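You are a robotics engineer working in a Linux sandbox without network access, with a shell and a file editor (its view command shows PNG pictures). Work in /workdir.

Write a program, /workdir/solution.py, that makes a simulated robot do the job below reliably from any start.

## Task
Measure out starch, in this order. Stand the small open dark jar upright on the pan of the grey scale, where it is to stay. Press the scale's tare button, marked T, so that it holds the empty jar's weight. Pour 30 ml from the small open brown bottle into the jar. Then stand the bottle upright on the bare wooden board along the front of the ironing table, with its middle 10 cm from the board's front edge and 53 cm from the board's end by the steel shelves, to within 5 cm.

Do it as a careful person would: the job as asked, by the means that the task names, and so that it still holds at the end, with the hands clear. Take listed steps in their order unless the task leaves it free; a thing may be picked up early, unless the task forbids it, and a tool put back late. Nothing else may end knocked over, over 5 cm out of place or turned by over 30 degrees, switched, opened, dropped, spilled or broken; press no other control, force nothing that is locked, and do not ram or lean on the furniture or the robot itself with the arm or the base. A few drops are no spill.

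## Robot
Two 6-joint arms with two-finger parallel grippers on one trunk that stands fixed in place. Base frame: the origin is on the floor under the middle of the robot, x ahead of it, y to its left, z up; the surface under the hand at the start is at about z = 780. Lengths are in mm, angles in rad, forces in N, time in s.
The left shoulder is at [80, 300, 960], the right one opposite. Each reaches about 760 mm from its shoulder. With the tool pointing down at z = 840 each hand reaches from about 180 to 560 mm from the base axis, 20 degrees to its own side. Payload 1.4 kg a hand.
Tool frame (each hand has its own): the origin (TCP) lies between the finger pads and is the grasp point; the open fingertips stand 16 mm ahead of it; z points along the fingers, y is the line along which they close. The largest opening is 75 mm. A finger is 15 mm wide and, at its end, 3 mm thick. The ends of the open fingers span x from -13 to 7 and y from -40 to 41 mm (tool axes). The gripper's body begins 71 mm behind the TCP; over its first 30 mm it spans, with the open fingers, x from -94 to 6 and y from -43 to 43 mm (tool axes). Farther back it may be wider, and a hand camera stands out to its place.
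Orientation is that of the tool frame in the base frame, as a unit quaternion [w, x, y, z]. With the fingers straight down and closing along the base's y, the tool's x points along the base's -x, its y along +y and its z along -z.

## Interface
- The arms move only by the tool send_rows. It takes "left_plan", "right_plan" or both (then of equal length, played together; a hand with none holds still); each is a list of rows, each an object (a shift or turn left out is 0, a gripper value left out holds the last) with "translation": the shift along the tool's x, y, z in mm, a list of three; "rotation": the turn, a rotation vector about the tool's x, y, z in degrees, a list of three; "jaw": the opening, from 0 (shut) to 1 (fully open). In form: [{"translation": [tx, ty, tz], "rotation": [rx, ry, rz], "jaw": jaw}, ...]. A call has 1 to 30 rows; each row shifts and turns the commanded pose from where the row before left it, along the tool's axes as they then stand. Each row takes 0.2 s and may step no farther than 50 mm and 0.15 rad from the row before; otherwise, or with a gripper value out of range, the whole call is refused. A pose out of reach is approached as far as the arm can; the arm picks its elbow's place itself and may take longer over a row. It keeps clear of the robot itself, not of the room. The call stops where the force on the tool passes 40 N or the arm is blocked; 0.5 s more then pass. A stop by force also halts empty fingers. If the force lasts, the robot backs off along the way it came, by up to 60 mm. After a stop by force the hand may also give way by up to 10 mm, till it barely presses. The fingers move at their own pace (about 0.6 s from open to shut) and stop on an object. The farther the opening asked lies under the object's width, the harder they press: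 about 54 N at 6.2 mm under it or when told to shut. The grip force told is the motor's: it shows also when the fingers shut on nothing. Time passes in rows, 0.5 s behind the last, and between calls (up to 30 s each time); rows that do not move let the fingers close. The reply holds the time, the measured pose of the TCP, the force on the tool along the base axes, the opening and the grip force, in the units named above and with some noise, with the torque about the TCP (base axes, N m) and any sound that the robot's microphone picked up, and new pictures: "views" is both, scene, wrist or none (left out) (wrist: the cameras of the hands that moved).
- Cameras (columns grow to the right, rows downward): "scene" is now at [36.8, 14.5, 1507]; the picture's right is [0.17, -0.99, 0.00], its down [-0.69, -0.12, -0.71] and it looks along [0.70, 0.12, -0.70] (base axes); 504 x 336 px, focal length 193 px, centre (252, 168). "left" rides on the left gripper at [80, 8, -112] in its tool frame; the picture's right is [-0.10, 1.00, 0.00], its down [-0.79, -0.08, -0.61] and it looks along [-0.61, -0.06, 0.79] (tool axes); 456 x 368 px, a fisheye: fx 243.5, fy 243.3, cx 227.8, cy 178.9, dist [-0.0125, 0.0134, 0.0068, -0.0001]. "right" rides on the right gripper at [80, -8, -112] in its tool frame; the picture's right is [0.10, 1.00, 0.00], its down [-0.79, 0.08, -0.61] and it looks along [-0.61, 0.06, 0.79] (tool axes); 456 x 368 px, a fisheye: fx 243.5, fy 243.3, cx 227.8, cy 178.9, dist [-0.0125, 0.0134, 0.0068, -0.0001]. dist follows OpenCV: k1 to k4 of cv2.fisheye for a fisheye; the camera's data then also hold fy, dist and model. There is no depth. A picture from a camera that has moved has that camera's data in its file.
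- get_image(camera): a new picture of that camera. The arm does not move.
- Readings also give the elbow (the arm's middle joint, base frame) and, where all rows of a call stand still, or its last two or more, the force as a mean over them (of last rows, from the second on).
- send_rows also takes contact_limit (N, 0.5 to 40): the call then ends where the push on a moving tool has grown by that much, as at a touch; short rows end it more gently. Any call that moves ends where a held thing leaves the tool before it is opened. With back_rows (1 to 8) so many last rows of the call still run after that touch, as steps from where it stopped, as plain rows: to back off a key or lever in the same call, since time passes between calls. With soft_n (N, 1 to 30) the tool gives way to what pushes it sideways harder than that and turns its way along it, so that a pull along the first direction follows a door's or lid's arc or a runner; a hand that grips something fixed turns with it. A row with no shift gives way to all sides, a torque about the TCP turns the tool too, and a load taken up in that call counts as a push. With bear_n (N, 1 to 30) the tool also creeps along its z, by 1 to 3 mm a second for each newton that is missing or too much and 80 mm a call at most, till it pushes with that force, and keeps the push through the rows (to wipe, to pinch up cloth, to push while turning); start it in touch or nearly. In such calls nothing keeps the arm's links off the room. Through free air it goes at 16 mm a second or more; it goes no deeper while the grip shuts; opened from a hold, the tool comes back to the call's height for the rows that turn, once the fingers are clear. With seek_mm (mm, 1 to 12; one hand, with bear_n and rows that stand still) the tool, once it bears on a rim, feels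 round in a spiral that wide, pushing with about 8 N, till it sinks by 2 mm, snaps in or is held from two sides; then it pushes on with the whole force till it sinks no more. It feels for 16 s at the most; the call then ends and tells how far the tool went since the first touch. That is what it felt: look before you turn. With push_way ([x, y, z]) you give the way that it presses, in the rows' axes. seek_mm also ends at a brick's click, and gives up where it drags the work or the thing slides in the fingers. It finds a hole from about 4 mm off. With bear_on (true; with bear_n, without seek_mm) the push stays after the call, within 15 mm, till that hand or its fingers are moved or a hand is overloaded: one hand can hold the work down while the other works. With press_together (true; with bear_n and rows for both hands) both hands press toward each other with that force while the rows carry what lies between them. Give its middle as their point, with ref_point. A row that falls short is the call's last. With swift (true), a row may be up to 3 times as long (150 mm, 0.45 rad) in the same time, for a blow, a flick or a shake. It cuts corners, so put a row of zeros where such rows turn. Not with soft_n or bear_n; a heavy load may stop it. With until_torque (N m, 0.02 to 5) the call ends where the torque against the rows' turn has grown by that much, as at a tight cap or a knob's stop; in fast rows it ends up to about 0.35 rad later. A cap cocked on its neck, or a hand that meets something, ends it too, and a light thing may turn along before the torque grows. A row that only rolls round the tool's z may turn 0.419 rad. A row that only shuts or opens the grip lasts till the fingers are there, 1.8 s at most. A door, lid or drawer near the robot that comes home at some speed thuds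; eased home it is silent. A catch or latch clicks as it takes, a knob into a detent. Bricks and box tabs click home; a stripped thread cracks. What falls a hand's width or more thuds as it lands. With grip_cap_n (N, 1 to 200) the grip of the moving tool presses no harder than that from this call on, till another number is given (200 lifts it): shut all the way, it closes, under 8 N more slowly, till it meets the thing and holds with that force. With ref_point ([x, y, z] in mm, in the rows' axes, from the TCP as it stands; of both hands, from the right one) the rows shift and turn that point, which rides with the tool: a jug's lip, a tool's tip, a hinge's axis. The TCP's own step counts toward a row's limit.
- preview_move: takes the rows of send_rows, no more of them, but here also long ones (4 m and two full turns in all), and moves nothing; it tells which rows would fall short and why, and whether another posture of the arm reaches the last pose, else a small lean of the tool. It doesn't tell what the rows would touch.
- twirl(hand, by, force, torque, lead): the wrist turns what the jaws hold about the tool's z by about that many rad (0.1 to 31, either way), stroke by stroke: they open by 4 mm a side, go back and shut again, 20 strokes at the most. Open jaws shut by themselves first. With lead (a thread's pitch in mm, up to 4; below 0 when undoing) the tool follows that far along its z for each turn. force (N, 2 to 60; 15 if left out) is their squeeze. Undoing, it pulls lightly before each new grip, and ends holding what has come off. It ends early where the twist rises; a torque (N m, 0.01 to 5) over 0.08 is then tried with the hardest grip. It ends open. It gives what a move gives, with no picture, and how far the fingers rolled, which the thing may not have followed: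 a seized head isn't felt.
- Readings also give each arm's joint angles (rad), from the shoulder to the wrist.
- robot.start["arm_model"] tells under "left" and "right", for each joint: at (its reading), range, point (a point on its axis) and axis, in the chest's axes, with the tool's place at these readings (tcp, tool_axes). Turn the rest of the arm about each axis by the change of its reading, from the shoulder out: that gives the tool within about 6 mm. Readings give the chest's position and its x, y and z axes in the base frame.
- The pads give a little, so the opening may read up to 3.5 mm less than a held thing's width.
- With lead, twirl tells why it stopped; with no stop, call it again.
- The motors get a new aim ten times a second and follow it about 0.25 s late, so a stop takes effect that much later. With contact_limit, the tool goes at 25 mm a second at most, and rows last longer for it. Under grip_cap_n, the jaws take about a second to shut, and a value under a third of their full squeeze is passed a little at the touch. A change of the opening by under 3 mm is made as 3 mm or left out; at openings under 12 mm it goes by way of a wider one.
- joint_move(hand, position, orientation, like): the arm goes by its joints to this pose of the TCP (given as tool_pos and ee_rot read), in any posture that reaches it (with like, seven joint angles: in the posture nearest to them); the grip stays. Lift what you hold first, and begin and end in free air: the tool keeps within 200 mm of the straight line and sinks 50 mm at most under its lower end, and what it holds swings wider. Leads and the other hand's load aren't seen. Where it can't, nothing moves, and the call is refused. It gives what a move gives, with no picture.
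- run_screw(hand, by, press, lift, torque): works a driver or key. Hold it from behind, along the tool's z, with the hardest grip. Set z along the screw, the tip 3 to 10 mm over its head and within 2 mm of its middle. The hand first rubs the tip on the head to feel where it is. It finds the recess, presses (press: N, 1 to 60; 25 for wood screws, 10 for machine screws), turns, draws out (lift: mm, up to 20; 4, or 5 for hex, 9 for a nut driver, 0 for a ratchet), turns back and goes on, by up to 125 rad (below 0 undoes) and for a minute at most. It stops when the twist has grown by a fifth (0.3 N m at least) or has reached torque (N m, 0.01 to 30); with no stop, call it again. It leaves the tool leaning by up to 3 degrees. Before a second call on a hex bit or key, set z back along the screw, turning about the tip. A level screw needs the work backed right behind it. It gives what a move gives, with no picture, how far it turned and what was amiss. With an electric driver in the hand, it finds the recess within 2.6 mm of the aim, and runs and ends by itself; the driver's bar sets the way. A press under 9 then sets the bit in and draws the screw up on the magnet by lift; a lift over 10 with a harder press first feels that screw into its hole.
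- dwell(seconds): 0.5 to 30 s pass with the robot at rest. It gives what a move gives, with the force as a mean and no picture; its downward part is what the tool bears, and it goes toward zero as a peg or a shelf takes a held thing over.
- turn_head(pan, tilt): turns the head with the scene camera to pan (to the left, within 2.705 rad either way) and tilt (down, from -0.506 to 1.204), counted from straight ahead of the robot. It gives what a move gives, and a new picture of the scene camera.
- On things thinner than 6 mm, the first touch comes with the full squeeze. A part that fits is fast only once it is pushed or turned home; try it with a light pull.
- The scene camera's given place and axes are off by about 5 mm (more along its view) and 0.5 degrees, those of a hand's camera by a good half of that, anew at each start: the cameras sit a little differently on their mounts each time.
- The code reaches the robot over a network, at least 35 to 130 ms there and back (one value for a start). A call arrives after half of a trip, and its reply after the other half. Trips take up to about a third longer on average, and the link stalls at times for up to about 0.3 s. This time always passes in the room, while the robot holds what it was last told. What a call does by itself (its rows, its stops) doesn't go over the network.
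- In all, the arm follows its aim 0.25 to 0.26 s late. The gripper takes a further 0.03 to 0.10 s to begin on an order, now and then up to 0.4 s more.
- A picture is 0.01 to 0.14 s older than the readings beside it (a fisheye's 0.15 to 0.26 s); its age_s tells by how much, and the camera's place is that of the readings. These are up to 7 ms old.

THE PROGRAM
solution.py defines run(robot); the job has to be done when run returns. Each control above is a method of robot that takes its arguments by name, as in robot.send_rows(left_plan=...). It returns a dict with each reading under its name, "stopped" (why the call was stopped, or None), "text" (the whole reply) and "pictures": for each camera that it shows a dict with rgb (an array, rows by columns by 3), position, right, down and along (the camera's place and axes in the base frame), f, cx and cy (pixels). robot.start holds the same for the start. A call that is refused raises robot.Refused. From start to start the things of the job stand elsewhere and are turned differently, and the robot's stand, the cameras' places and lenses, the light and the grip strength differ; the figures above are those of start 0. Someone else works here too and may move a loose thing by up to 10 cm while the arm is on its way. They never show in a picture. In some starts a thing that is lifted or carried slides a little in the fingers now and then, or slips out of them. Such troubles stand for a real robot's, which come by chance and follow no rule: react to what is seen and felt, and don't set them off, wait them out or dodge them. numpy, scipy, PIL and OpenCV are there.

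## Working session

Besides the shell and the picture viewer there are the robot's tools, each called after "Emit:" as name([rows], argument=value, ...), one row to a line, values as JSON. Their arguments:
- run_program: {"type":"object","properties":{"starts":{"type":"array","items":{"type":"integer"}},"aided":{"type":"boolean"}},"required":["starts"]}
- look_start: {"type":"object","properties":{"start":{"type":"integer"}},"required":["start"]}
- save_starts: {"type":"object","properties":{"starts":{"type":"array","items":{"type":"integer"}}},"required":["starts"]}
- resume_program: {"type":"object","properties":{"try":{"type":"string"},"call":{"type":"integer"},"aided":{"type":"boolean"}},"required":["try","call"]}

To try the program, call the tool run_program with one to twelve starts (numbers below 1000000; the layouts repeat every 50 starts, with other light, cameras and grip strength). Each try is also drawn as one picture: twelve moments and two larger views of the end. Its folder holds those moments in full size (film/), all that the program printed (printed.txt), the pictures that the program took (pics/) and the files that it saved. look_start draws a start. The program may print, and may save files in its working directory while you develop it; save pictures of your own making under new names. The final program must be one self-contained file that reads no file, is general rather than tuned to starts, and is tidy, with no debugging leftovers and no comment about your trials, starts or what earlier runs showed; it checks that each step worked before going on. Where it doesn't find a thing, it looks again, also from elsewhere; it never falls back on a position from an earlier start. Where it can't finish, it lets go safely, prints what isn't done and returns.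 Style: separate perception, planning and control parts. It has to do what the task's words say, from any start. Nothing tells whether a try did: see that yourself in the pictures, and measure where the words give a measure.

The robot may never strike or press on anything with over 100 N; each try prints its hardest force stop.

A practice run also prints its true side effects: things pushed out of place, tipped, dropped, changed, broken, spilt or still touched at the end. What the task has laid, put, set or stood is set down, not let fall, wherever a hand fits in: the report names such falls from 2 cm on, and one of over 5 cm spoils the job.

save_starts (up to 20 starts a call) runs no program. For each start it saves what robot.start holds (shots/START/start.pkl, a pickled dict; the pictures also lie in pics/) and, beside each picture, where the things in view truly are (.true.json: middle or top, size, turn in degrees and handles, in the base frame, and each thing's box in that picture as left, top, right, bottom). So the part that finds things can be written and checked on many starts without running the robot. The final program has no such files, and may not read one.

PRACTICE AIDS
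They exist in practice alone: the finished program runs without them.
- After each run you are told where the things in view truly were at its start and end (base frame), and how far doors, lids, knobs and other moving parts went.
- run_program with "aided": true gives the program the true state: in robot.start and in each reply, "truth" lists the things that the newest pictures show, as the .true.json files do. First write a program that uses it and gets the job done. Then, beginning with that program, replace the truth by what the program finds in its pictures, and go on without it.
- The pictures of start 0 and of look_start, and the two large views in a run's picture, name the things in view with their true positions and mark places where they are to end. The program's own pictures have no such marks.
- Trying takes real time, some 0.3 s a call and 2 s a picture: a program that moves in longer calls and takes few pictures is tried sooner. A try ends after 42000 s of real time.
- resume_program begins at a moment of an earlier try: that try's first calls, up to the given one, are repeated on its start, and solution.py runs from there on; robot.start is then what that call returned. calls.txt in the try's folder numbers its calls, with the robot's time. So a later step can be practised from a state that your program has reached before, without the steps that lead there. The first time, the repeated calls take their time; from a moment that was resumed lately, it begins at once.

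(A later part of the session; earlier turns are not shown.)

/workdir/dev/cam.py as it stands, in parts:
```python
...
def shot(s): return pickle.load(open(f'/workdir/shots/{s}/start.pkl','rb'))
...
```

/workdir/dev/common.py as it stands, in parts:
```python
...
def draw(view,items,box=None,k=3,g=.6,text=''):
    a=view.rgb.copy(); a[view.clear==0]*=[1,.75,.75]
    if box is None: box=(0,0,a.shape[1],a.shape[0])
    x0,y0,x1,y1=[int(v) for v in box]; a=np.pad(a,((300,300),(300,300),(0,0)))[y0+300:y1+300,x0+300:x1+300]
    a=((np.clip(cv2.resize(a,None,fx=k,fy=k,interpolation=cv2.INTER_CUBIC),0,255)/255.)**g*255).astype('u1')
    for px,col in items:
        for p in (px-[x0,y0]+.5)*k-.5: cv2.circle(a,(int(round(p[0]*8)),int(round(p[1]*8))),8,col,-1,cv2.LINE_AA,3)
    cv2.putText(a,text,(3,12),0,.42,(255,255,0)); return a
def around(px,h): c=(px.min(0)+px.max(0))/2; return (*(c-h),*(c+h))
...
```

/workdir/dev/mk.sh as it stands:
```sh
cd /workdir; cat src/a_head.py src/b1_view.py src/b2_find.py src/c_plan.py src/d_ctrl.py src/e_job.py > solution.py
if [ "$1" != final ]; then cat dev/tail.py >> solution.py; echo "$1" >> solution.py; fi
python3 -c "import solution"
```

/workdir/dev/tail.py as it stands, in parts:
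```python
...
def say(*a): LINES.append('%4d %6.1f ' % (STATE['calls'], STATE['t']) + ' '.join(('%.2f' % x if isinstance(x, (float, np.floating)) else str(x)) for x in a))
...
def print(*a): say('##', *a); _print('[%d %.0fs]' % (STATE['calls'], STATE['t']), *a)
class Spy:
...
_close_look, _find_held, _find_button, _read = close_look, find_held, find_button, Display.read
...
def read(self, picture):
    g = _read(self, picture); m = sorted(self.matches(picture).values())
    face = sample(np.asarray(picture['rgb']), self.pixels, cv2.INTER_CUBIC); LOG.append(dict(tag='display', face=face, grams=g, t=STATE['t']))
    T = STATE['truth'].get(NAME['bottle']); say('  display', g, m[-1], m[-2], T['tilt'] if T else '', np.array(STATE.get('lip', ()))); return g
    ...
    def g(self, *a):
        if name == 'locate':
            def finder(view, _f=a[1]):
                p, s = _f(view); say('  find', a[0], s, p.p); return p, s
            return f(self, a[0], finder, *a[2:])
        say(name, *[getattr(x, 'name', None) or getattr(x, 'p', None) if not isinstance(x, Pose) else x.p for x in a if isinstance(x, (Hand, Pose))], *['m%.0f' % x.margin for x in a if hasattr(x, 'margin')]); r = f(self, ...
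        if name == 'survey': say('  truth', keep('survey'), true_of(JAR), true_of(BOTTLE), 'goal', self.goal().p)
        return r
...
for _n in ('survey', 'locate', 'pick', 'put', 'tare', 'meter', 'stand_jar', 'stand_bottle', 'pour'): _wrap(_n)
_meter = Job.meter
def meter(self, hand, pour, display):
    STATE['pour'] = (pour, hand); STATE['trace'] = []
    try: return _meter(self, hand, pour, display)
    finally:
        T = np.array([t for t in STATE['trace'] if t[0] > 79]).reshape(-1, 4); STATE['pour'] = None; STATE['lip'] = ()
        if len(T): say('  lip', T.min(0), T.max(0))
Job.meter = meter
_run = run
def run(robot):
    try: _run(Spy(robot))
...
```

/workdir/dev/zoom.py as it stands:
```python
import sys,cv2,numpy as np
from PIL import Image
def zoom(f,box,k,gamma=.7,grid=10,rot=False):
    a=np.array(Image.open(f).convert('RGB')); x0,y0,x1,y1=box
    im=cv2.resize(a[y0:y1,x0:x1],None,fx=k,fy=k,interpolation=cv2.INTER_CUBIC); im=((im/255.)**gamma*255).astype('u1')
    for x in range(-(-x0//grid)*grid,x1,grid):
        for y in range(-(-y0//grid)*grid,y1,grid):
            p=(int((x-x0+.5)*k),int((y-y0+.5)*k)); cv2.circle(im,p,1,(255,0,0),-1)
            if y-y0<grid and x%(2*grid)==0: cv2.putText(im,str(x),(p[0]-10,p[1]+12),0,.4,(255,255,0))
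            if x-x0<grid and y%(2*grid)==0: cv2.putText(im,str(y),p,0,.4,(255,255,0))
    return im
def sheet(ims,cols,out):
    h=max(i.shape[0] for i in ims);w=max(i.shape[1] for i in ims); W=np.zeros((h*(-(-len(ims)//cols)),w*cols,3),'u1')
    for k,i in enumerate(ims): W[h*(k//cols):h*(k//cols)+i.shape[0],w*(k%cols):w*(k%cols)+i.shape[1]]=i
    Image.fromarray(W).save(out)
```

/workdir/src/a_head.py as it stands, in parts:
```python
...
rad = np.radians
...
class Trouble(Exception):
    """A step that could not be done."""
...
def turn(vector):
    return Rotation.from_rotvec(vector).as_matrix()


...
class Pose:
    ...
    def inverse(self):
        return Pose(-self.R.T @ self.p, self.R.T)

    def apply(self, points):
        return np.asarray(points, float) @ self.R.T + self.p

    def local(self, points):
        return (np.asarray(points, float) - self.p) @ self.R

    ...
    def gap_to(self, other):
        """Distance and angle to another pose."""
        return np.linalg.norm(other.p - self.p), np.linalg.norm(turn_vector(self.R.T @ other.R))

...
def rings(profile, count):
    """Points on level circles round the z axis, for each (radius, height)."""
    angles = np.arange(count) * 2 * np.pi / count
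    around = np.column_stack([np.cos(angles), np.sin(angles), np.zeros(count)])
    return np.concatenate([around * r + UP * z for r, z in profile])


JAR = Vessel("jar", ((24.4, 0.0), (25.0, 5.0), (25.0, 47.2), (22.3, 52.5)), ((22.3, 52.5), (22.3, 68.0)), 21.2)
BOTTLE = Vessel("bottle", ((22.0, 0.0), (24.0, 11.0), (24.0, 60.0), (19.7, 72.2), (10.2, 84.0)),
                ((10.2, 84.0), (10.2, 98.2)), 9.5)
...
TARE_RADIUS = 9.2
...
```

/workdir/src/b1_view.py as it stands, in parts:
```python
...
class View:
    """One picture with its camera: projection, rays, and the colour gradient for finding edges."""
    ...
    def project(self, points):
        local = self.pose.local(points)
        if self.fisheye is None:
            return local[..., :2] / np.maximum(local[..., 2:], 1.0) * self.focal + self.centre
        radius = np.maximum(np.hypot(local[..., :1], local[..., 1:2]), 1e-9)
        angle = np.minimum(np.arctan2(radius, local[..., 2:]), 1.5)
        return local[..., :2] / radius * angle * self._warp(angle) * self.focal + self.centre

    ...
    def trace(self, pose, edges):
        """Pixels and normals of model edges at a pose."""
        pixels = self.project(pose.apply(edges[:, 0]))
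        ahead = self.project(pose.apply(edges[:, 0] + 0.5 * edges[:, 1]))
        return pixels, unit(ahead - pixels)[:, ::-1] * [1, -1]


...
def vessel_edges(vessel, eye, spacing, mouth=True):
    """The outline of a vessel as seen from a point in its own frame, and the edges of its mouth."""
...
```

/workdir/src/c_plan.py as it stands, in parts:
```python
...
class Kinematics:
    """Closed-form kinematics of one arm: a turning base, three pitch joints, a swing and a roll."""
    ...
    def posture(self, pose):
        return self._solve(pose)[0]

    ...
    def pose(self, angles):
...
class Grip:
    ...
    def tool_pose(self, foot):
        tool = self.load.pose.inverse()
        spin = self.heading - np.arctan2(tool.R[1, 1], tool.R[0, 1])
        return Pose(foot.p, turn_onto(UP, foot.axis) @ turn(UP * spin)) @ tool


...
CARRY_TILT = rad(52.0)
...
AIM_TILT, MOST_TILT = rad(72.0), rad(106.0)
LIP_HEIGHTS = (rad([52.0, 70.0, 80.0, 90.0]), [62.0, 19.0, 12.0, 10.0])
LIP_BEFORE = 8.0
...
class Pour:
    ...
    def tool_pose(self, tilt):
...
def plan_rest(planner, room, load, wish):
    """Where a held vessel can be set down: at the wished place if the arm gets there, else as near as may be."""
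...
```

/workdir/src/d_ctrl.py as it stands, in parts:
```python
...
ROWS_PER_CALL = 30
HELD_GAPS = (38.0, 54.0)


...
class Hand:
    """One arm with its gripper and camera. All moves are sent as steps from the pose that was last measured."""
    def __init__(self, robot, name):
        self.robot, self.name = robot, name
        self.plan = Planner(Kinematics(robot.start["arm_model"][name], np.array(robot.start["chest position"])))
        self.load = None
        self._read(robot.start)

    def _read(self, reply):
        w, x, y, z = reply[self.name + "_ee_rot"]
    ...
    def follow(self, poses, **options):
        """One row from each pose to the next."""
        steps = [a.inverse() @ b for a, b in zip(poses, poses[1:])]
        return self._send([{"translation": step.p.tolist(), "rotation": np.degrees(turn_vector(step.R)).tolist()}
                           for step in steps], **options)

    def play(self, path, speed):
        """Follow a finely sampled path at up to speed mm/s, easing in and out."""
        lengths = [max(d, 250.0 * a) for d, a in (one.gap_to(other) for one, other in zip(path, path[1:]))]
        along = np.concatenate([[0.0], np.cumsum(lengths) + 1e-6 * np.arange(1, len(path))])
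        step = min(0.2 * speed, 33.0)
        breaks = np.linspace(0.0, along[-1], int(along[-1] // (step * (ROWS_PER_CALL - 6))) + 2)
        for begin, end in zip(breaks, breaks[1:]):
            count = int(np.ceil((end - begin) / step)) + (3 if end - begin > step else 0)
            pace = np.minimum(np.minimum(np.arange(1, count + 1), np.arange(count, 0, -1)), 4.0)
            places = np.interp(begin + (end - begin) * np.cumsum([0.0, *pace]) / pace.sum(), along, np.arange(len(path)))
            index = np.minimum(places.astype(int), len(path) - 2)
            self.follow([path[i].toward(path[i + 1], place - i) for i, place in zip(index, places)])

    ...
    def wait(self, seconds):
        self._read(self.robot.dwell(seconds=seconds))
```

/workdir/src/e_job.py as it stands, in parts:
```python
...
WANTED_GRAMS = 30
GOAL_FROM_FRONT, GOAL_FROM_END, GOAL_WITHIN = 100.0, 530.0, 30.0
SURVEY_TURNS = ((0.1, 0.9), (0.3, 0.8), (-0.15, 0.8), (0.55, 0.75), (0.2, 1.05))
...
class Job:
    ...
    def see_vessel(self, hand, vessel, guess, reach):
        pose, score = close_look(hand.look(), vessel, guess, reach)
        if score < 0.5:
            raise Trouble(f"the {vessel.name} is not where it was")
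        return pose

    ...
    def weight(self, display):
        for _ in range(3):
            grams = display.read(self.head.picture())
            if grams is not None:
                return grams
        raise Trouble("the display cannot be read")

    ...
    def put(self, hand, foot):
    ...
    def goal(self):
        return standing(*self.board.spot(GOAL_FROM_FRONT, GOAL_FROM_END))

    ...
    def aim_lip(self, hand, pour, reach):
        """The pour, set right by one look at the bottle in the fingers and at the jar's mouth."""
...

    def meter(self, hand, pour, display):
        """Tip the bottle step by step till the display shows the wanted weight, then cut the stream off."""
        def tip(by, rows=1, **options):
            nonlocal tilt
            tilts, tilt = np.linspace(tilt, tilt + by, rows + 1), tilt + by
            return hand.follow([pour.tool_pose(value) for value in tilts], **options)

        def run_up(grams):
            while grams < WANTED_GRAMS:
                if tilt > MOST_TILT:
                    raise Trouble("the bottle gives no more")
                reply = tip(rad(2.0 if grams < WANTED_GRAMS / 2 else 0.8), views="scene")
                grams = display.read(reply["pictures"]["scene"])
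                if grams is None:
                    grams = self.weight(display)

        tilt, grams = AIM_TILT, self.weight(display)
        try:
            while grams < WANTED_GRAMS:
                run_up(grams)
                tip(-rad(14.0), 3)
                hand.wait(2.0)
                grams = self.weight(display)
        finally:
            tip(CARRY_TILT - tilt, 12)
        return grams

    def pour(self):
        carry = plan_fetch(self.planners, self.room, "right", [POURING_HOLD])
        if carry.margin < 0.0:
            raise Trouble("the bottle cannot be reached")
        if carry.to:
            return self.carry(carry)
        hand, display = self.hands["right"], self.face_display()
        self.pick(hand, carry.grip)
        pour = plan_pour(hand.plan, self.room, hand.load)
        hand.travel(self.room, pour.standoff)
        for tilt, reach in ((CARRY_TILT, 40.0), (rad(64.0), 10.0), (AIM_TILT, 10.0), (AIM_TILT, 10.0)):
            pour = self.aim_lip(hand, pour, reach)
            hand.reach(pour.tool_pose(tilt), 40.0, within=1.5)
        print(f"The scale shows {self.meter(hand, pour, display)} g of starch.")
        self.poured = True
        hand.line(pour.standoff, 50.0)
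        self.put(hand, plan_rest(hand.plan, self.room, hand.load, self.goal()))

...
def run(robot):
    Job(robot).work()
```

```bash
cd /workdir/dev && cat > t26.py <<'EOF'
from common import *
def load(run):
    s=int(run.split('start')[1]); st=cam.shot(s%50) if s%50<30 else cam.shot(0)
    K={n:Kinematics(st['arm_model'][n],np.array(st['chest position'])) for n in('left','right')}
    return K,pickle.load(open(f'../runs/{run}/moves.pkl','rb'))
def pose_of(r,h): w,x,y,z=r[h+'_ee_rot']; return Pose(np.array(r[h+'_tool_pos']),Rotation.from_quat([x,y,z,w]).as_matrix())
if __name__=='__main__':
    K,M=load(sys.argv[1]); a,b=int(sys.argv[2]),int(sys.argv[3]); cmd={}; last={}
    for call,h,k,r,stop in M:
        meas=pose_of(r,h)
        if h in cmd and 'bear_n' not in k:
            for row in k[h+'_plan']: cmd[h]=cmd[h]@Pose(np.array(row.get('translation',[0,0,0.])),turn(rad(np.array(row.get('rotation',[0,0,0.])))))
        else: cmd[h]=meas
        q=np.degrees(K[h].posture(meas)); c=np.degrees(K[h].posture(cmd[h]))
        if a<=call<=b and h in last: print(call,h[0],'%2d'%len(k[h+'_plan']),'dq',q-last[h][0],'dc',c-last[h][1],'off',c-q,'p',cmd[h].p-meas.p)
        last[h]=(q,c)
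EOF
python3 t26.py 011_start1 5 32; echo; python3 t26.py 011_start1 118 160
```

```text
7 r 22 dq [ 90.7  60.9 -45.5   2.9 -44.5  85.7] dc [ 91.1  62.6 -47.1   4.1 -43.9  86.4] off [ 0.2  1.5 -0.3  0.2  0.2  0.7] p [ -2.2   0.5 -11.1]
8 r  1 dq [ 0.6  1.3 -1.2  1.1 -0.3  0.9] dc [ 0.6  1.3 -1.5  1.2  0.   0.6] off [ 0.1  1.4 -0.5  0.4  0.5  0.5] p [-2.5  0.7 -9.8]
10 r  5 dq [-1.8 -5.1 11.  -7.4  2.9 -2. ] dc [-2.2 -7.2 12.5 -8.7  3.3 -3. ] off [-0.2 -0.6  0.9 -0.9  0.9 -0.5] p [-1.3  0.1 -0.6]
11 r  1 dq [-0.3 -2.1  1.9 -1.7  0.1 -1.1] dc [-0.4 -1.9  1.2 -1.1  0.5 -1. ] off [-0.2 -0.4  0.3 -0.3  1.4 -0.4] p [-1.5  0.7  0.1]
12 r  8 dq [-4.   0.4  4.4 -9.7  1.  -5.1] dc [ -4.1   2.1   4.9 -10.3   0.8  -5.1] off [-0.3  1.2  0.8 -0.9  1.2 -0.5] p [ -2.4  -2.4 -14.9]
13 r  5 dq [-0.3  1.9  0.4 -0.8  0.1 -0.8] dc [-0.1  1.5  0.6 -0.8 -0.2 -0.3] off [-0.1  0.9  1.  -0.9  1.   0. ] p [ -3.3  -2.  -12.4]
14 r  1 dq [ 0.  -0.1  0.5 -0.5  0.   0.1] dc [ 0.1 -0.4  0.2  0.  -0.2  0.5] off [-0.   0.5  0.7 -0.3  0.7  0.4] p [-3.  -1.4 -8.2]
15 r  1 dq [ 0.1 -0.1  0.2 -0.  -0.1  0.4] dc [ 0.1 -0.3 -0.3  0.5 -0.3  0.4] off [-0.   0.3  0.2  0.2  0.5  0.4] p [-2.3 -1.2 -4.5]
17 r  7 dq [-3.4  1.7  1.3 -6.9  0.  -4.3] dc [-3.6  2.9  1.2 -7.2  0.5 -4.7] off [-0.2  1.5  0.1 -0.1  1.   0.1] p [ -3.2  -2.  -13.9]
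18 r  1 dq [-0.2  1.1 -0.  -0.3  0.5 -0.4] dc [-0.1  1.2 -0.2 -0.3  0.5 -0.4] off [-0.2  1.6 -0.1 -0.   0.9  0.1] p [ -2.9  -1.6 -13.5]
20 r  1 dq [ 0.2  0.3  0.1 -0.4 -0.6 -0.1] dc [ 0.5  0.3 -0.2  0.  -1.4  0.3] off [ 0.2  1.6 -0.4  0.4  0.1  0.5] p [ -3.1  -1.1 -11.4]
21 r  1 dq [ 0.3  0.9 -1.2  1.4 -1.1  0.7] dc [ 0.3  0.  -0.3  0.4 -0.9  0.4] off [ 0.2  0.8  0.5 -0.6  0.3  0.2] p [-3.3 -0.1 -8.9]
22 r  4 dq [ 0.1 -0.1  0.1 -0.5 -0.2 -0.1] dc [0. 0. 0. 0. 0. 0.] off [ 0.1  0.8  0.4 -0.   0.5  0.3] p [-4.2 -1.6 -9.5]
23 r  8 dq [-0.  -1.2 -2.9  5.9 -0.   0.2] dc [-0.  -2.7 -3.4  6.1  0.  -0.1] off [ 0.1 -0.7 -0.1  0.1  0.5  0.1] p [-0.4  2.5  5. ]
24 r  5 dq [ 0.  -1.3 -1.2  0.8 -0.  -0.1] dc [-0.  -1.5 -0.6  0.2  0.  -0.2] off [ 0.  -0.8  0.6 -0.5  0.6  0.1] p [-0.8  1.9  3.2]
26 r 18 dq [  3.1 -31.1   4.9  27.7   0.    3.9] dc [  2.8 -30.7   5.1  28.2  -0.5   3.8] off [-0.2 -0.4  0.8 -0.1  0.1 -0. ] p [-0.9 -2.9 -1.6]
27 r 23 dq [-39.8  22.5 -29.7 -30.   46.3 -89.5] dc [-40.   23.9 -29.7 -31.   46.7 -89.5] off [-0.4  1.   0.8 -1.2  0.5 -0.1] p [  4.2  -1.2 -12.2]
28 r  9 dq [ -0.2  -0.6  22.4 -20.5   0.7   0. ] dc [  0.   -1.8  22.  -19.9   0.5   0.2] off [-0.2 -0.2  0.4 -0.5  0.3  0.1] p [ 0.3 -0.7 -0. ]
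29 r  1 dq [ 0.2 -1.7  0.4  0.2 -0.2  0.1] dc [ 0.1 -1.7  0.5  0.3 -0.2  0.1] off [-0.3 -0.2  0.6 -0.3  0.2  0.1] p [-0.4 -1.9 -1.1]
31 r  7 dq [ -0.    4.8 -10.2  10.7  -0.5   0. ] dc [  0.2   6.5 -10.8  11.   -0.9   0.1] off [ 0.   1.4 -0.1 -0.  -0.2  0.1] p [  0.3  -0.3 -13.4]
32 r  5 dq [ 0.2  1.9 -0.9  0.4 -0.6  0. ] dc [ 0.2  1.7 -0.8  0.4 -0.4  0.1] off [ 0.   1.2  0.  -0.   0.1  0.2] p [ -0.5   0.7 -11.9]

118 r  1 dq [ 0.2  0.3 -4.2  1.5 -0.5 -0.3] dc [ 0.4  2.7 -5.1  2.2 -0.9 -0.3] off [ 0.7  4.4 -9.9  6.6 -0.7  0.3] p [-2.4  3.8  4.3]
119 r  5 dq [ 0.3  1.9  1.6 -0.6 -0.6  0.1] dc [ 0.2  0.6  2.6 -1.1 -0.4  0. ] off [ 0.6  3.2 -8.8  6.  -0.4  0.2] p [-2.9  3.7 11.4]
120 r  1 dq [-0.   0.3 -1.8  1.   0.3 -0.2] dc [-0.  -0.2 -1.1  0.5  0.2 -0.1] off [ 0.6  2.7 -8.2  5.5 -0.5  0.3] p [-3.3  3.3 12.8]
123 r 10 dq [  1.1  -0.7  13.7 -13.5  -0.7   1.6] dc [  1.1  -3.9  19.9 -16.6  -0.7   1.9] off [ 0.6 -0.5 -2.   2.4 -0.5  0.6] p [-5.1  2.9 12.7]
124 r  1 dq [-0.  -0.   1.7 -0.9  0.1  0.3] dc [ 0.1 -0.8  1.4 -0.8 -0.   0.4] off [ 0.7 -1.3 -2.3  2.5 -0.6  0.7] p [-5.4  3.4 21.6]
125 r  5 dq [ 0.2 -0.5 -0.2 -0.   0.   0.2] dc [ 0.1 -0.7 -0.5  0.3 -0.1  0. ] off [ 0.6 -1.5 -2.5  2.8 -0.7  0.5] p [-5.6  2.2 24.3]
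126 r  1 dq [-0.  -0.  -0.1  0.1 -0.1 -0. ] dc [-0.1 -0.2 -0.1  0.2 -0.1 -0.2] off [ 0.6 -1.7 -2.6  2.9 -0.7  0.4] p [-5.8  1.9 26.5]
129 r 11 dq [ -3.3  -4.7  12.3 -11.8  13.1   1.6] dc [ -3.8  -4.8  13.8 -13.   14.1   1.6] off [ 0.1 -1.8 -1.   1.7  0.3  0.4] p [-4.3  0.9 20.4]
130 r  1 dq [-0.4  0.1  0.3 -0.8  0.9  0.2] dc [-0.4  0.5  0.6 -0.7  0.9  0.1] off [ 0.1 -1.4 -0.7  1.7  0.3  0.4] p [-5.   0.9 14.5]
131 r  1 dq [-0.   0.   1.1 -0.6  0.2  0.1] dc [ 0.   0.4  0.3  0.1 -0.  -0.1] off [ 0.2 -1.  -1.5  2.4  0.1  0.2] p [-4.3  1.1 14.7]
134 r  8 dq [-2.3 -0.4  6.  -7.5  7.5  2.8] dc [-2.3 -1.6  6.4 -7.6  7.5  3.1] off [ 0.2 -2.2 -1.1  2.3  0.1  0.5] p [-4.8  0.9 22.9]
135 r  5 dq [ 0.  -0.6 -0.1  0.1 -0.   0.1] dc [-0.  -0.9 -0.   0.1 -0.   0.3] off [ 0.1 -2.5 -1.1  2.2  0.1  0.6] p [-5.2  0.5 25.1]
136 r  1 dq [-0.1 -0.8  0.3 -0.4  0.   0.5] dc [-0.  -0.3  0.1 -0.1  0.   0.1] off [ 0.2 -2.  -1.2  2.5  0.1  0.2] p [-5.6  0.9 21.2]
137 r  1 dq [ 0.  -0.   0.2  0.   0.2 -0.2] dc [ 0.1  0.4 -0.1  0.3 -0.  -0.4] off [ 0.3 -1.6 -1.5  2.8 -0.2 -0. ] p [-5.   0.9 18.3]
140 r  1 dq [ 0.   0.2 -1.5  1.3  0.  -0.1] dc [ 0.   0.9 -1.3  0.8 -0.  -0.1] off [ 0.3 -1.  -1.3  2.3 -0.2 -0. ] p [-4.3  1.1 11.8]
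141 r  1 dq [ 0.   0.1  0.3 -0.8 -0.   0. ] dc [ 0.   0.6  0.3 -0.5 -0.1 -0. ] off [ 0.3 -0.5 -1.2  2.7 -0.3 -0. ] p [-5.1  0.8  6.6]
142 r  1 dq [-0.   0.5 -0.1  0.3 -0.   0.1] dc [-0.   0.5 -0.   0.3 -0.  -0. ] off [ 0.3 -0.5 -1.2  2.7 -0.3 -0.1] p [-5.3  0.7  6. ]
144 r  1 dq [-0.3 -0.1  1.2 -1.4  1.2  0.5] dc [-0.5 -0.4  1.3 -1.7  1.9  0.9] off [ 0.1 -0.8 -1.1  2.4  0.4  0.3] p [-4.9  0.9  9.7]
145 r  1 dq [-0.6  0.   0.7 -1.   1.9  0.9] dc [-0.5 -0.4  1.3 -1.8  1.9  0.9] off [ 0.2 -1.3 -0.5  1.6  0.3  0.3] p [-4.9  1.6 11.7]
146 r  1 dq [-0.5 -0.   1.8 -2.5  2.   1.2] dc [-0.5 -0.4  1.3 -1.8  1.9  1. ] off [ 0.2 -1.6 -1.   2.3  0.2  0.1] p [-4.9  1.4 16.8]
147 r  1 dq [-0.5 -0.1  0.6 -1.5  1.9  0.9] dc [-0.5 -0.4  1.3 -1.9  1.9  1.1] off [ 0.2 -2.  -0.3  1.9  0.1  0.3] p [-6.   0.7 15.7]
148 r  3 dq [  3.1   1.3  -8.4  12.1 -12.4  -5.8] dc [  3.6   3.1 -10.5  13.5 -13.2  -6.3] off [ 0.6 -0.1 -2.4  3.3 -0.7 -0.2] p [-4.5  3.2  9.4]
151 r  1 dq [-0.2  0.2 -0.  -0.4  1.1 -0.1] dc [-0.5 -0.6  2.1 -2.3  1.9  0.7] off [ 0.3 -0.8 -0.2  1.4  0.   0.6] p [-5.5  1.7  6.2]
152 r  1 dq [-0.4 -0.   2.2 -2.3  1.9  0.9] dc [-0.5 -0.5  2.  -2.4  1.9  0.8] off [ 0.2 -1.3 -0.4  1.3  0.1  0.5] p [-3.9  0.9 12.3]
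153 r  1 dq [-0.5 -0.   1.6 -2.   1.7  0.7] dc [-0.5 -0.5  1.3 -1.6  1.9  0.8] off [ 0.2 -1.7 -0.8  1.7  0.3  0.6] p [-4.2  1.5 17.7]
154 r  1 dq [-0.4 -0.1  0.8 -1.5  1.8  0.8] dc [-0.5 -0.4  1.3 -1.7  1.9  0.9] off [ 0.1 -2.1 -0.3  1.5  0.4  0.7] p [-4.9  0.7 18.8]
155 r  1 dq [-0.6 -0.1  1.  -1.8  2.1  0.9] dc [-0.5 -0.4  1.3 -1.8  1.9  0.9] off [ 0.2 -2.4 -0.1  1.5  0.2  0.7] p [-6.   1.1 19.5]
156 r  1 dq [-0.5 -0.5  1.3 -2.   2.   0.9] dc [-0.5 -0.4  1.3 -1.8  1.9  1. ] off [ 0.2 -2.3 -0.1  1.7  0.1  0.9] p [-6.3  0.8 18.2]
157 r  1 dq [-0.2 -0.4  1.2 -1.8  0.7  1. ] dc [-0.2 -0.2  0.5 -0.8  0.7  0.4] off [ 0.2 -2.  -0.8  2.7  0.1  0.3] p [-6.7  0.6 17.7]
158 r  1 dq [-0.2 -0.1  0.2 -0.3  0.7  0.4] dc [-0.2 -0.1  0.5 -0.8  0.7  0.4] off [ 0.2 -2.1 -0.4  2.3  0.2  0.4] p [-6.6  0.7 17.1]
159 r  1 dq [-0.2 -0.   0.1 -0.3  0.8  0.4] dc [-0.2 -0.1  0.5 -0.7  0.7  0.4] off [ 0.2 -2.2 -0.1  1.8  0.1  0.5] p [-6.5  0.4 16.7]
160 r  3 dq [  3.3   1.2  -8.6  12.5 -12.8  -5.8] dc [  3.6   3.1 -10.3  13.4 -13.2  -6.4] off [ 0.5 -0.3 -1.8  2.7 -0.3 -0.1] p [-4.6  2.9  8.4]
```

```bash
cd /workdir/dev && cat > t27.py <<'EOF'
from t26 import *
def data(run):
    K,M=load(run); cmd={}; last={}; out={'left':[],'right':[]}
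    for call,h,k,r,stop in M:
        meas=pose_of(r,h); q=np.degrees(K[h].posture(meas))
        if h in cmd and 'bear_n' not in k and not stop:
            C=[np.degrees(K[h].posture(cmd[h]))]
            for row in k[h+'_plan']:
                cmd[h]=cmd[h]@Pose(np.array(row.get('translation',[0,0,0.])),turn(rad(np.array(row.get('rotation',[0,0,0.]))))); C.append(np.degrees(K[h].posture(cmd[h])))
            out[h].append((np.diff(C,axis=0),q-last[h],meas,K[h]))
            if cmd[h].gap_to(meas)[0]>25: cmd[h]=meas
        else: cmd[h]=meas; out[h].append(None)
        last[h]=q
    return out
def resid(D,d):
    s=np.zeros(6); R=[]
    for e in D:
        if e is None: continue
        s0=s
        for dc in e[0]: s=np.clip(s+dc,-d,d)
        R.append(e[1]-(e[0].sum(0)-(s-s0)))
    return np.array(R)
np.set_printoptions(precision=2)
for run in sys.argv[1:]:
    D=data(run)
    for h in D:
        ds=np.arange(0,1.6,.05); E=np.array([np.mean(np.minimum(abs(resid(D[h],np.full(6,d))),1.5),axis=0) for d in ds])
        print(run,h[0],len(D[h]),'d',ds[E.argmin(0)],'err0',E[0],'err',E.min(0))
EOF
python3 t27.py 011_start1 011_start4 011_start13 011_start14
```

```text
011_start1 l 25 d [0.1  0.4  0.4  0.2  0.4  0.45] err0 [0.13 0.31 0.38 0.27 0.29 0.28] err [0.13 0.17 0.28 0.22 0.12 0.15]
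011_start1 r 163 d [0.2  0.8  0.45 0.35 0.3  0.2 ] err0 [0.16 0.49 0.5  0.45 0.29 0.22] err [0.12 0.24 0.43 0.39 0.24 0.18]
011_start4 l 26 d [0.05 0.65 0.55 0.4  0.4  0.45] err0 [0.14 0.42 0.46 0.34 0.29 0.26] err [0.12 0.23 0.3  0.26 0.15 0.15]
011_start4 r 105 d [0.15 0.8  0.25 0.3  0.35 0.1 ] err0 [0.17 0.42 0.4  0.37 0.27 0.19] err [0.12 0.26 0.35 0.35 0.21 0.16]
011_start13 l 23 d [0.05 0.6  0.35 0.35 0.25 0.15] err0 [0.1  0.42 0.41 0.32 0.27 0.17] err [0.08 0.23 0.22 0.22 0.16 0.12]
011_start13 r 111 d [0.15 0.65 0.15 0.1  0.35 0.15] err0 [0.15 0.39 0.47 0.46 0.28 0.21] err [0.13 0.27 0.44 0.44 0.25 0.2 ]
011_start14 l 47 d [0.15 0.5  0.5  0.15 0.3  0.25] err0 [0.16 0.38 0.44 0.32 0.26 0.25] err [0.12 0.2  0.25 0.26 0.17 0.2 ]
011_start14 r 103 d [0.25 0.6  0.15 0.1  0.45 0.2 ] err0 [0.21 0.43 0.4  0.37 0.35 0.25] err [0.16 0.28 0.37 0.35 0.25 0.22]
```

```bash
cd /workdir/dev && for s in 1 4 13 14; do echo == $s; grep -B9 "meter" ../runs/011_start$s/log.txt | cut -c1-200; done; cat > ov.py <<'EOF'
from common import *
run=sys.argv[1]; L=pickle.load(open(f'../runs/{run}/log.pkl','rb')); ims=[]
for i in eval(sys.argv[2]):
    e=L[i]
    if 'pic' not in e: continue
    v=View(e['pic']); items=[]; box=None
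    if e.get('vessel'):
        V={'jar':JAR,'bottle':BOTTLE}[e['vessel']]; p=Pose(*e['pose']); px=v.trace(p,vessel_edges(V,p.local(v.pose.p),4.))[0]; items=[(px,(0,255,0))]; box=around(px,int(sys.argv[3]) if len(sys.argv)>3 else 90)
    elif e['tag']=='button' and e['pose']: px=v.project(Pose(*e['pose']).apply(rings([(TARE_RADIUS,0)],16))); items=[(px,(0,255,0))]; box=around(px,90)
    ims.append(draw(v,items,box,(360/(box[2]-box[0])) if box else 1,text='#%d %s %.2f'%(i,e['tag'],e.get('score',0))))
sheet(ims,min(4,len(ims)),'../v/a.png')
EOF
```

```text
== 1
 115  186.8   held #20 bottle 0.70 mid [ 4.2 -1.3 -5.1] top [ 34.8  -2.  -43.4] ang 38.6 at [411.2  69.7 857.1] (array([407.,  77., 863.]), 0)
 121  197.8   held #21 bottle 0.64 mid [ 4.1 -0.9 -4.8] top [ 34.7  -2.1 -43.2] ang 38.7 at [ 590.1 -132.3 1044. ] (array([ 590., -132., 1050.]), 50)
 122  197.8   look #22 jar 0.79 mid [ 603.3 -168.8  918.1] d [-12.3   3.4 -10.9] lean [-1.  -5.5] (array([ 607., -173.,  925.]), 2)
 127  204.5   held #23 bottle 0.65 mid [ 6.8 -1.5 -7.5] top [ 36.   -2.1 -46.9] ang 36.5 at [ 600.7 -121.8  991.9] (array([ 599., -119.,  995.]), 51)
 128  204.5   look #24 jar 0.77 mid [ 604.5 -172.   920.2] d [-2.2  3.   2.2] lean [-0.4 -4.3] (array([ 607., -173.,  925.]), 2)
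 132  209.7   held #25 bottle 0.70 mid [ 6.6 -1.6 -6.9] top [ 35.9  -2.4 -46.2] ang 36.6 at [ 600.5 -117.8  974.5] (array([ 598., -114.,  978.]), 64)
 133  209.7   look #26 jar 0.58 mid [ 605.8 -176.4  920.3] d [-1.4 -0.9  0.1] lean [-2.  -0.9] (array([ 607., -173.,  925.]), 2)
 138  216.1   held #27 bottle 0.72 mid [ 6.9 -1.5 -7. ] top [ 36.   -2.4 -46.5] ang 36.4 at [ 600.7 -119.5  969.3] (array([ 598., -116.,  972.]), 72)
 139  216.1   look #28 jar 0.60 mid [ 606.4 -175.3  921.7] d [-1.8  3.4  1.3] lean [-1.  -2.1] (array([ 607., -173.,  925.]), 2)
 142  219.4 meter right m14
== 4
 112  181.7   held #20 bottle 0.71 mid [-0.4  3.1 -1.6] top [ 29.9   2.6 -40.2] ang 38.2 at [420.7  63.2 859.2] (array([415.,  75., 864.]), 0)
 118  191.9   held #21 bottle 0.65 mid [ 1.   3.7 -3.8] top [ 32.2   3.2 -41.8] ang 39.4 at [ 609.8 -189.3 1040.7] (array([ 610., -188., 1050.]), 52)
 119  191.9   look #22 jar 0.75 mid [ 631.6 -234.3  911.6] d [  3.9  -6.3 -11.8] lean [-3.1 -3.6] (array([ 637., -235.,  925.]), 4)
 124  197.9   held #23 bottle 0.66 mid [ 0.8  3.6 -5.2] top [ 32.1   2.8 -43. ] ang 39.6 at [ 641.9 -184.4  984.2] (array([ 643., -183.,  993.]), 52)
 125  197.9   look #24 jar 0.75 mid [ 633.3 -234.8  915.1] d [0.4 3.7 3.6] lean [-1.2 -3.7] (array([ 637., -235.,  925.]), 4)
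 129  202.9   held #25 bottle 0.64 mid [-0.2  4.1 -2.5] top [ 30.8   2.8 -40.6] ang 39.2 at [ 645.2 -180.3  966.9] (array([ 644., -179.,  979.]), 64)
 130  202.9   look #26 jar 0.67 mid [ 635.5 -235.6  914.3] d [ 0.1  3.9 -0.8] lean [-2.  -4.3] (array([ 637., -235.,  925.]), 4)
 132  205.9   held #27 bottle 0.67 mid [-0.1  4.  -2.4] top [ 30.5   2.9 -40.8] ang 38.6 at [ 648.4 -181.3  960.4] (array([ 647., -180.,  972.]), 72)
 133  205.9   look #28 jar 0.72 mid [ 635.8 -238.   915.3] d [-2.   0.5  1. ] lean [-0.7 -0.7] (array([ 637., -235.,  925.]), 4)
 133  205.9 meter right m9
== 13
 116  194.4   held #20 bottle 0.70 mid [0.3 0.6 1.5] top [ 30.4   0.1 -37.3] ang 37.8 at [406.   88.4 864.2] (array([410.,  88., 864.]), 1)
 122  204.8   held #21 bottle 0.68 mid [-0.   1.1  2.3] top [ 30.5  -0.3 -36.2] ang 38.4 at [ 595.6 -168.5 1043.2] (array([ 598., -170., 1041.]), 50)
 123  204.8   look #22 jar 0.75 mid [ 618.9 -193.4  926.5] d [ 0.5 15.8  1.8] lean [-4.1 -6.7] (array([ 619., -199.,  924.]), 3)
 128  211.0   held #23 bottle 0.66 mid [ 2.6  0.3 -0.7] top [ 31.8  -0.5 -40.2] ang 36.5 at [ 617.6 -147.3  999.6] (array([ 619., -146.,  994.]), 50)
 129  211.0   look #24 jar 0.76 mid [ 616.2 -195.1  926.6] d [-2.3  6.1  0.5] lean [-2.3 -5.6] (array([ 619., -199.,  924.]), 3)
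 133  217.4   held #25 bottle 0.72 mid [2.6 0.5 0.4] top [ 31.5  -0.4 -39.3] ang 36.1 at [ 614.7 -141.1  980.8] (array([ 615., -138.,  975.]), 63)
 134  217.4   look #26 jar 0.66 mid [ 616.6 -200.7  927.7] d [ 0.5 -0.5  1.3] lean [-3.6 -2.3] (array([ 619., -199.,  924.]), 3)
 136  220.8   held #27 bottle 0.74 mid [2.8 0.5 0.5] top [ 31.7  -0.6 -39.1] ang 36.1 at [ 615.4 -144.6  974.2] (array([ 616., -141.,  968.]), 71)
 137  220.8   look #28 jar 0.71 mid [ 616.4 -201.5  929.1] d [0.2 2.3 1.6] lean [-2.8 -2.1] (array([ 619., -199.,  924.]), 3)
 137  220.8 meter right m14
== 14
 111  191.8   held #20 bottle 0.71 mid [ 1.4 -1.3  0. ] top [ 29.5  -1.8 -40.2] ang 34.9 at [409.4  97.9 866.4] (array([410.,  89., 864.]), 0)
 115  200.9   held #21 bottle 0.66 mid [ 3.  -2.  -1.8] top [ 31.9  -2.4 -41.5] ang 36.0 at [ 563.6 -104.9 1050.6] (array([ 558., -108., 1046.]), 54)
 116  200.9   look #22 jar 0.75 mid [ 589.6 -134.7  930.6] d [ 7.9  6.3 -0.1] lean [-5.3 -5.1] (array([ 578., -142.,  926.]), 2)
 121  207.2   held #23 bottle 0.69 mid [ 3.3 -1.6 -1.6] top [ 32.1  -2.2 -41.4] ang 35.9 at [ 589.2  -85.2 1002.2] (array([584., -90., 997.]), 53)
 122  207.2   look #24 jar 0.76 mid [ 586.2 -135.   931.5] d [-1.8  5.8  1.3] lean [-3.7 -4.5] (array([ 578., -142.,  926.]), 2)
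 127  214.1   held #25 bottle 0.70 mid [ 3.1 -1.7 -2. ] top [ 31.8  -2.3 -41.8] ang 35.8 at [585.4 -82.2 990.2] (array([581., -85., 984.]), 66)
 128  214.1   look #26 jar 0.67 mid [ 586.1 -135.5  931. ] d [ 1.1  5.1 -0.2] lean [-4.4 -4.1] (array([ 578., -142.,  926.]), 2)
 131  218.1   held #27 bottle 0.73 mid [ 3.5 -1.7 -1.7] top [ 32.2  -2.4 -41.5] ang 35.9 at [586.4 -80.8 976.7] (array([582., -83., 970.]), 74)
 132  218.1   look #28 jar 0.65 mid [ 585.6 -137.   931.9] d [1.5 2.5 1.1] lean [-5.2 -2. ] (array([ 578., -142.,  926.]), 2)
 133  220.1 meter right m16
```

```bash
cd /workdir/dev && python3 ov.py 011_start1 "[22,24,26,28,21,23,25,27]"
```

```text
(no output)
```

View /workdir/v/a.png

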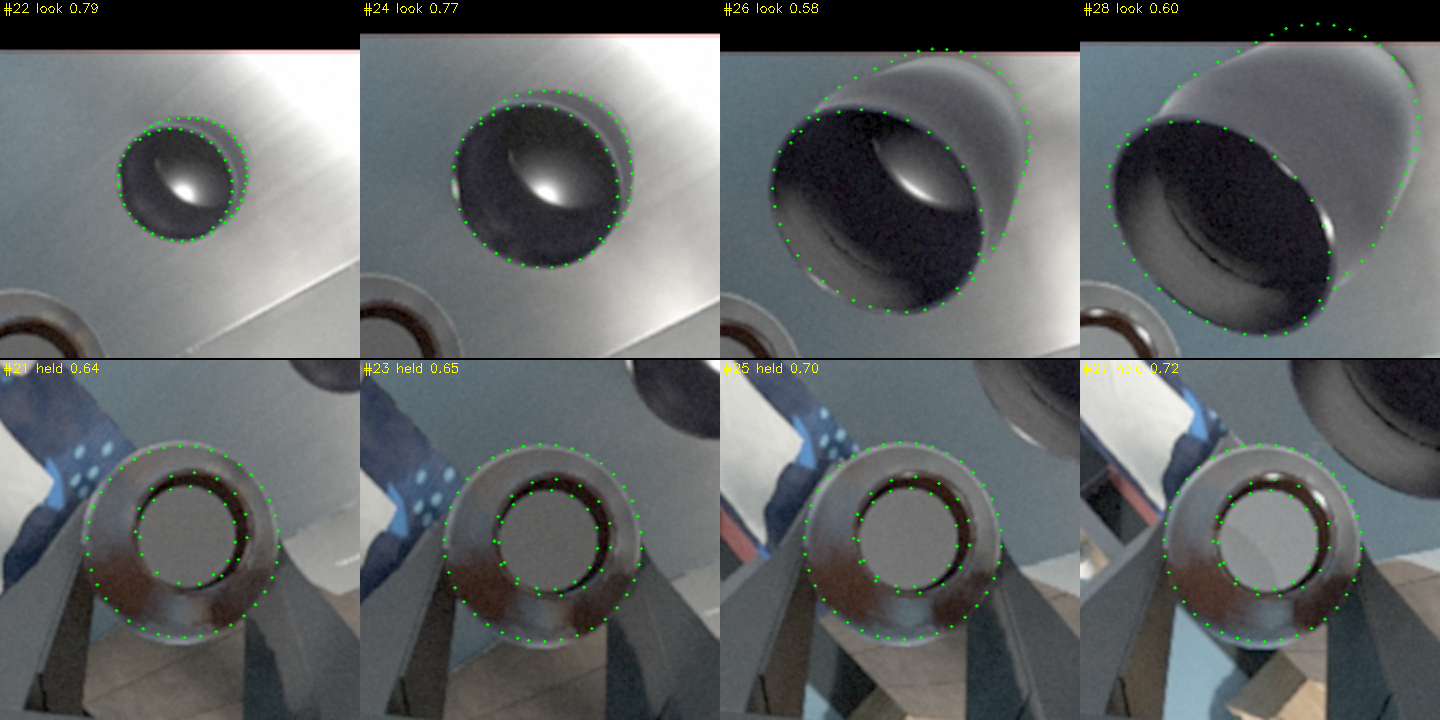

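```bash
cd /workdir && ls runs/011_start1/ runs/011_start1/film; python3 - <<'EOF'
import pickle,numpy as np,glob,cv2
from PIL import Image
L=pickle.load(open('runs/011_start1/log.pkl','rb'))
for i,e in enumerate(L):
    if e['tag'] in('held','survey') and i>27: print(i,e['tag'],e['truth'].get('small dark jar'))
import sys; sys.path.insert(0,'dev'); from zoom import sheet
fs=sorted(glob.glob('runs/011_start1/pics/*scene.png')); print(len(fs),fs[-14:])
ims=[]
for f in fs[-16:-1:2]:
    a=np.array(Image.open(f).convert('RGB'))[100:220,330:450]; ims.append(cv2.resize(((a/255.)**.7*255).astype('u1'),None,fx=3,fy=3,interpolation=cv2.INTER_CUBIC))
sheet(ims,4,'v/a.png')
EOF
```

```text
runs/011_start1/:
calls.txt
film
film.png
log.pkl
log.txt
moves.pkl
pics
printed.txt
solution.py

runs/011_start1/film:
00_0s.png
01_127s.png
02_233s.png
03_249s.png
04_262s.png
05_269s.png
06_277s.png
07_282s.png
08_287s.png
09_289s.png
10_311s.png
11_331s.png
96 held {'name': 'small dark jar', 'centre': [608.0, -193.0, 925.0], 'size': [50.0, 50.0, 68.0], 'yaw': 55.0, 'tilt': 2, 'foot_top_z': [890.0, 960.0]}
97 survey {'name': 'small dark jar', 'centre': [608.0, -193.0, 925.0], 'size': [50.0, 50.0, 68.0], 'yaw': 55.0, 'tilt': 2, 'foot_top_z': [890.0, 960.0]}
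79 ['runs/011_start1/pics/233_scene.png', 'runs/011_start1/pics/234_scene.png', 'runs/011_start1/pics/235_scene.png', 'runs/011_start1/pics/236_scene.png', 'runs/011_start1/pics/237_scene.png', 'runs/011_start1/pics/238_scene.png', 'runs/011_start1/pics/239_scene.png', 'runs/011_start1/pics/240_scene.png', 'runs/011_start1/pics/241_scene.png', 'runs/011_start1/pics/242_scene.png', 'runs/011_start1/pics/243_scene.png', 'runs/011_start1/pics/244_scene.png', 'runs/011_start1/pics/247_scene.png', 'runs/011_start1/pics/265_scene.png']
```

View /workdir/v/a.png

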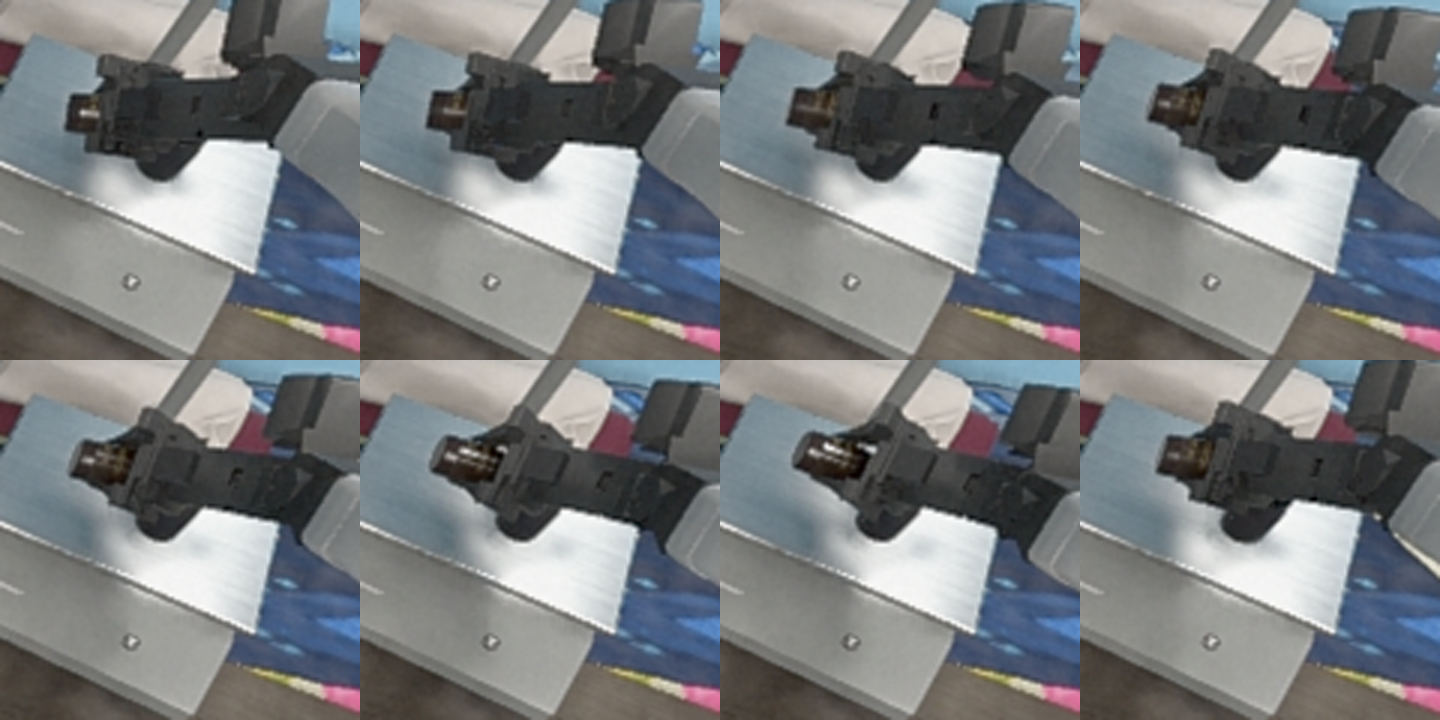

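```bash
cd /workdir && python3 - <<'EOF'
p='src/d_ctrl.py'; s=open(p).read()
s=s.replace('''HELD_GAPS = (38.0, 54.0)
''','''LONGEST_ROW = 25.0
HELD_GAPS = (38.0, 54.0)

# Friction makes each joint trail its command by about this much, so commands lead by it.
# The lead changes sides within REVERSAL of a joint's way back.
JOINT_PLAY = rad([0.1, 0.6, 0.25, 0.2, 0.3, 0.15])
REVERSAL = rad(0.6)
''')
s=s.replace('''        self.load = None
        self._read(robot.start)
''','''        self.load = None
        self.lead = np.zeros(6)
        self._read(robot.start)
''')
s=s.replace('''        steps = [a.inverse() @ b for a, b in zip(poses, poses[1:])]
''','''        postures = [self.plan.kin.posture(pose) for pose in poses]
        commands = []
        for before, posture in zip(postures[:1] + postures, postures):
            self.lead = np.clip(self.lead + 2.0 * (posture - before) / REVERSAL, -1.0, 1.0)
            commands.append(self.plan.kin.pose(posture + self.lead * JOINT_PLAY))
        steps = [a.inverse() @ b for a, b in zip(commands, commands[1:])]
''')
s=s.replace("step = min(0.2 * speed, 33.0)","step = min(0.2 * speed, LONGEST_ROW)")
open(p,'w').write(s)

p='src/c_plan.py'; s=open(p).read()
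s=s.replace("[62.0, 19.0, 12.0, 10.0]","[62.0, 21.0, 14.0, 12.0]")
open(p,'w').write(s)

p='src/e_job.py'; s=open(p).read()
old=s[s.index("    def meter(self"):s.index("    def pour(self)")]
s=s.replace(old,'''    def run_up(self, hand, pour, display, dry_till):
        """Tip the bottle till the display shows the wanted weight: briskly at first, gently once the starch runs.

        Returns the tilt that it took; whatever happens, the stream is cut off and the bottle is back at AIM_TILT."""
        tilt, grams = AIM_TILT, self.weight(display)
        try:
            while grams < WANTED_GRAMS:
                if tilt > MOST_TILT:
                    raise Trouble("the bottle gives no more")
                tilt += BRISK_TIP if grams == 0 or tilt < dry_till else GENTLE_TIP
                grams = display.read(hand.follow([hand.pose, pour.tool_pose(tilt)], views="scene")["pictures"]["scene"])
                if grams is None:
                    grams = self.weight(display)
        finally:
            hand.follow([pour.tool_pose(value) for value in np.linspace(tilt, AIM_TILT, 2 + int((tilt - AIM_TILT) / rad(5.0)))])
        return tilt

    def meter(self, hand, pour, display):
        """Pour till the display, at rest, shows the wanted weight."""
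        dry_till = AIM_TILT
        for _ in range(4):
            pour = self.aim_lip(hand, pour, 10.0)
            hand.reach(pour.tool_pose(AIM_TILT), 40.0, within=2.5)
            dry_till = self.run_up(hand, pour, display, dry_till) - rad(5.0)
            hand.wait(2.0)
            grams = self.weight(display)
            if grams >= WANTED_GRAMS:
                self.poured = True
                print(f"The scale shows {grams} g of starch.")
                return hand.play([hand.pose, *(pour.tool_pose(tilt) for tilt in (rad(64.0), CARRY_TILT)), pour.standoff], 50.0)
        raise Trouble("the weight does not rise")

''')
old=s[s.index("        for tilt, reach in ((CARRY_TILT"):s.index("        self.put(hand, plan_rest(hand.plan, self.room, hand.load, self.goal()))")]
s=s.replace(old,'''        for tilt, reach in ((CARRY_TILT, 40.0), (rad(64.0), 10.0), (AIM_TILT, 10.0)):
            pour = self.aim_lip(hand, pour, reach)
            hand.reach(pour.tool_pose(tilt), 40.0, within=4.0)
        self.meter(hand, pour, display)
''')
s=s.replace('''GOAL_FROM_FRONT,''','''BRISK_TIP, GENTLE_TIP = rad(2.0), rad(0.5)
GOAL_FROM_FRONT,''',1)
s=s.replace('''        if score < 0.5:
            raise Trouble("the jar is not where it was")''','''        if score < 0.45:
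            raise Trouble("the jar is not where it was")''')
open(p,'w').write(s)
p='dev/tail.py'; s=open(p).read()
s=s.replace("_meter = Job.meter\ndef meter(self, hand, pour, display):","_meter = Job.run_up\ndef meter(self, hand, pour, display, dry):").replace("_meter(self, hand, pour, display)","_meter(self, hand, pour, display, dry)").replace("Job.meter = meter","Job.run_up = meter")
s=s.replace('''_run = run
''','''_reach = Hand.reach
def reach(self, goal, *a, **k):
    errs = []; f = self.line
    def line(g, *b): f(g, *b); errs.append(np.round(self.pose.p - g.p).astype(int).tolist())
    self.line = line
    try: _reach(self, goal, *a, **k)
    finally: del self.line; say('    reach', self.name[0], goal.p, errs)
Hand.reach = reach
_run = run
''')
open(p,'w').write(s)
EOF
sh dev/mk.sh
```

```text
(no output)
```

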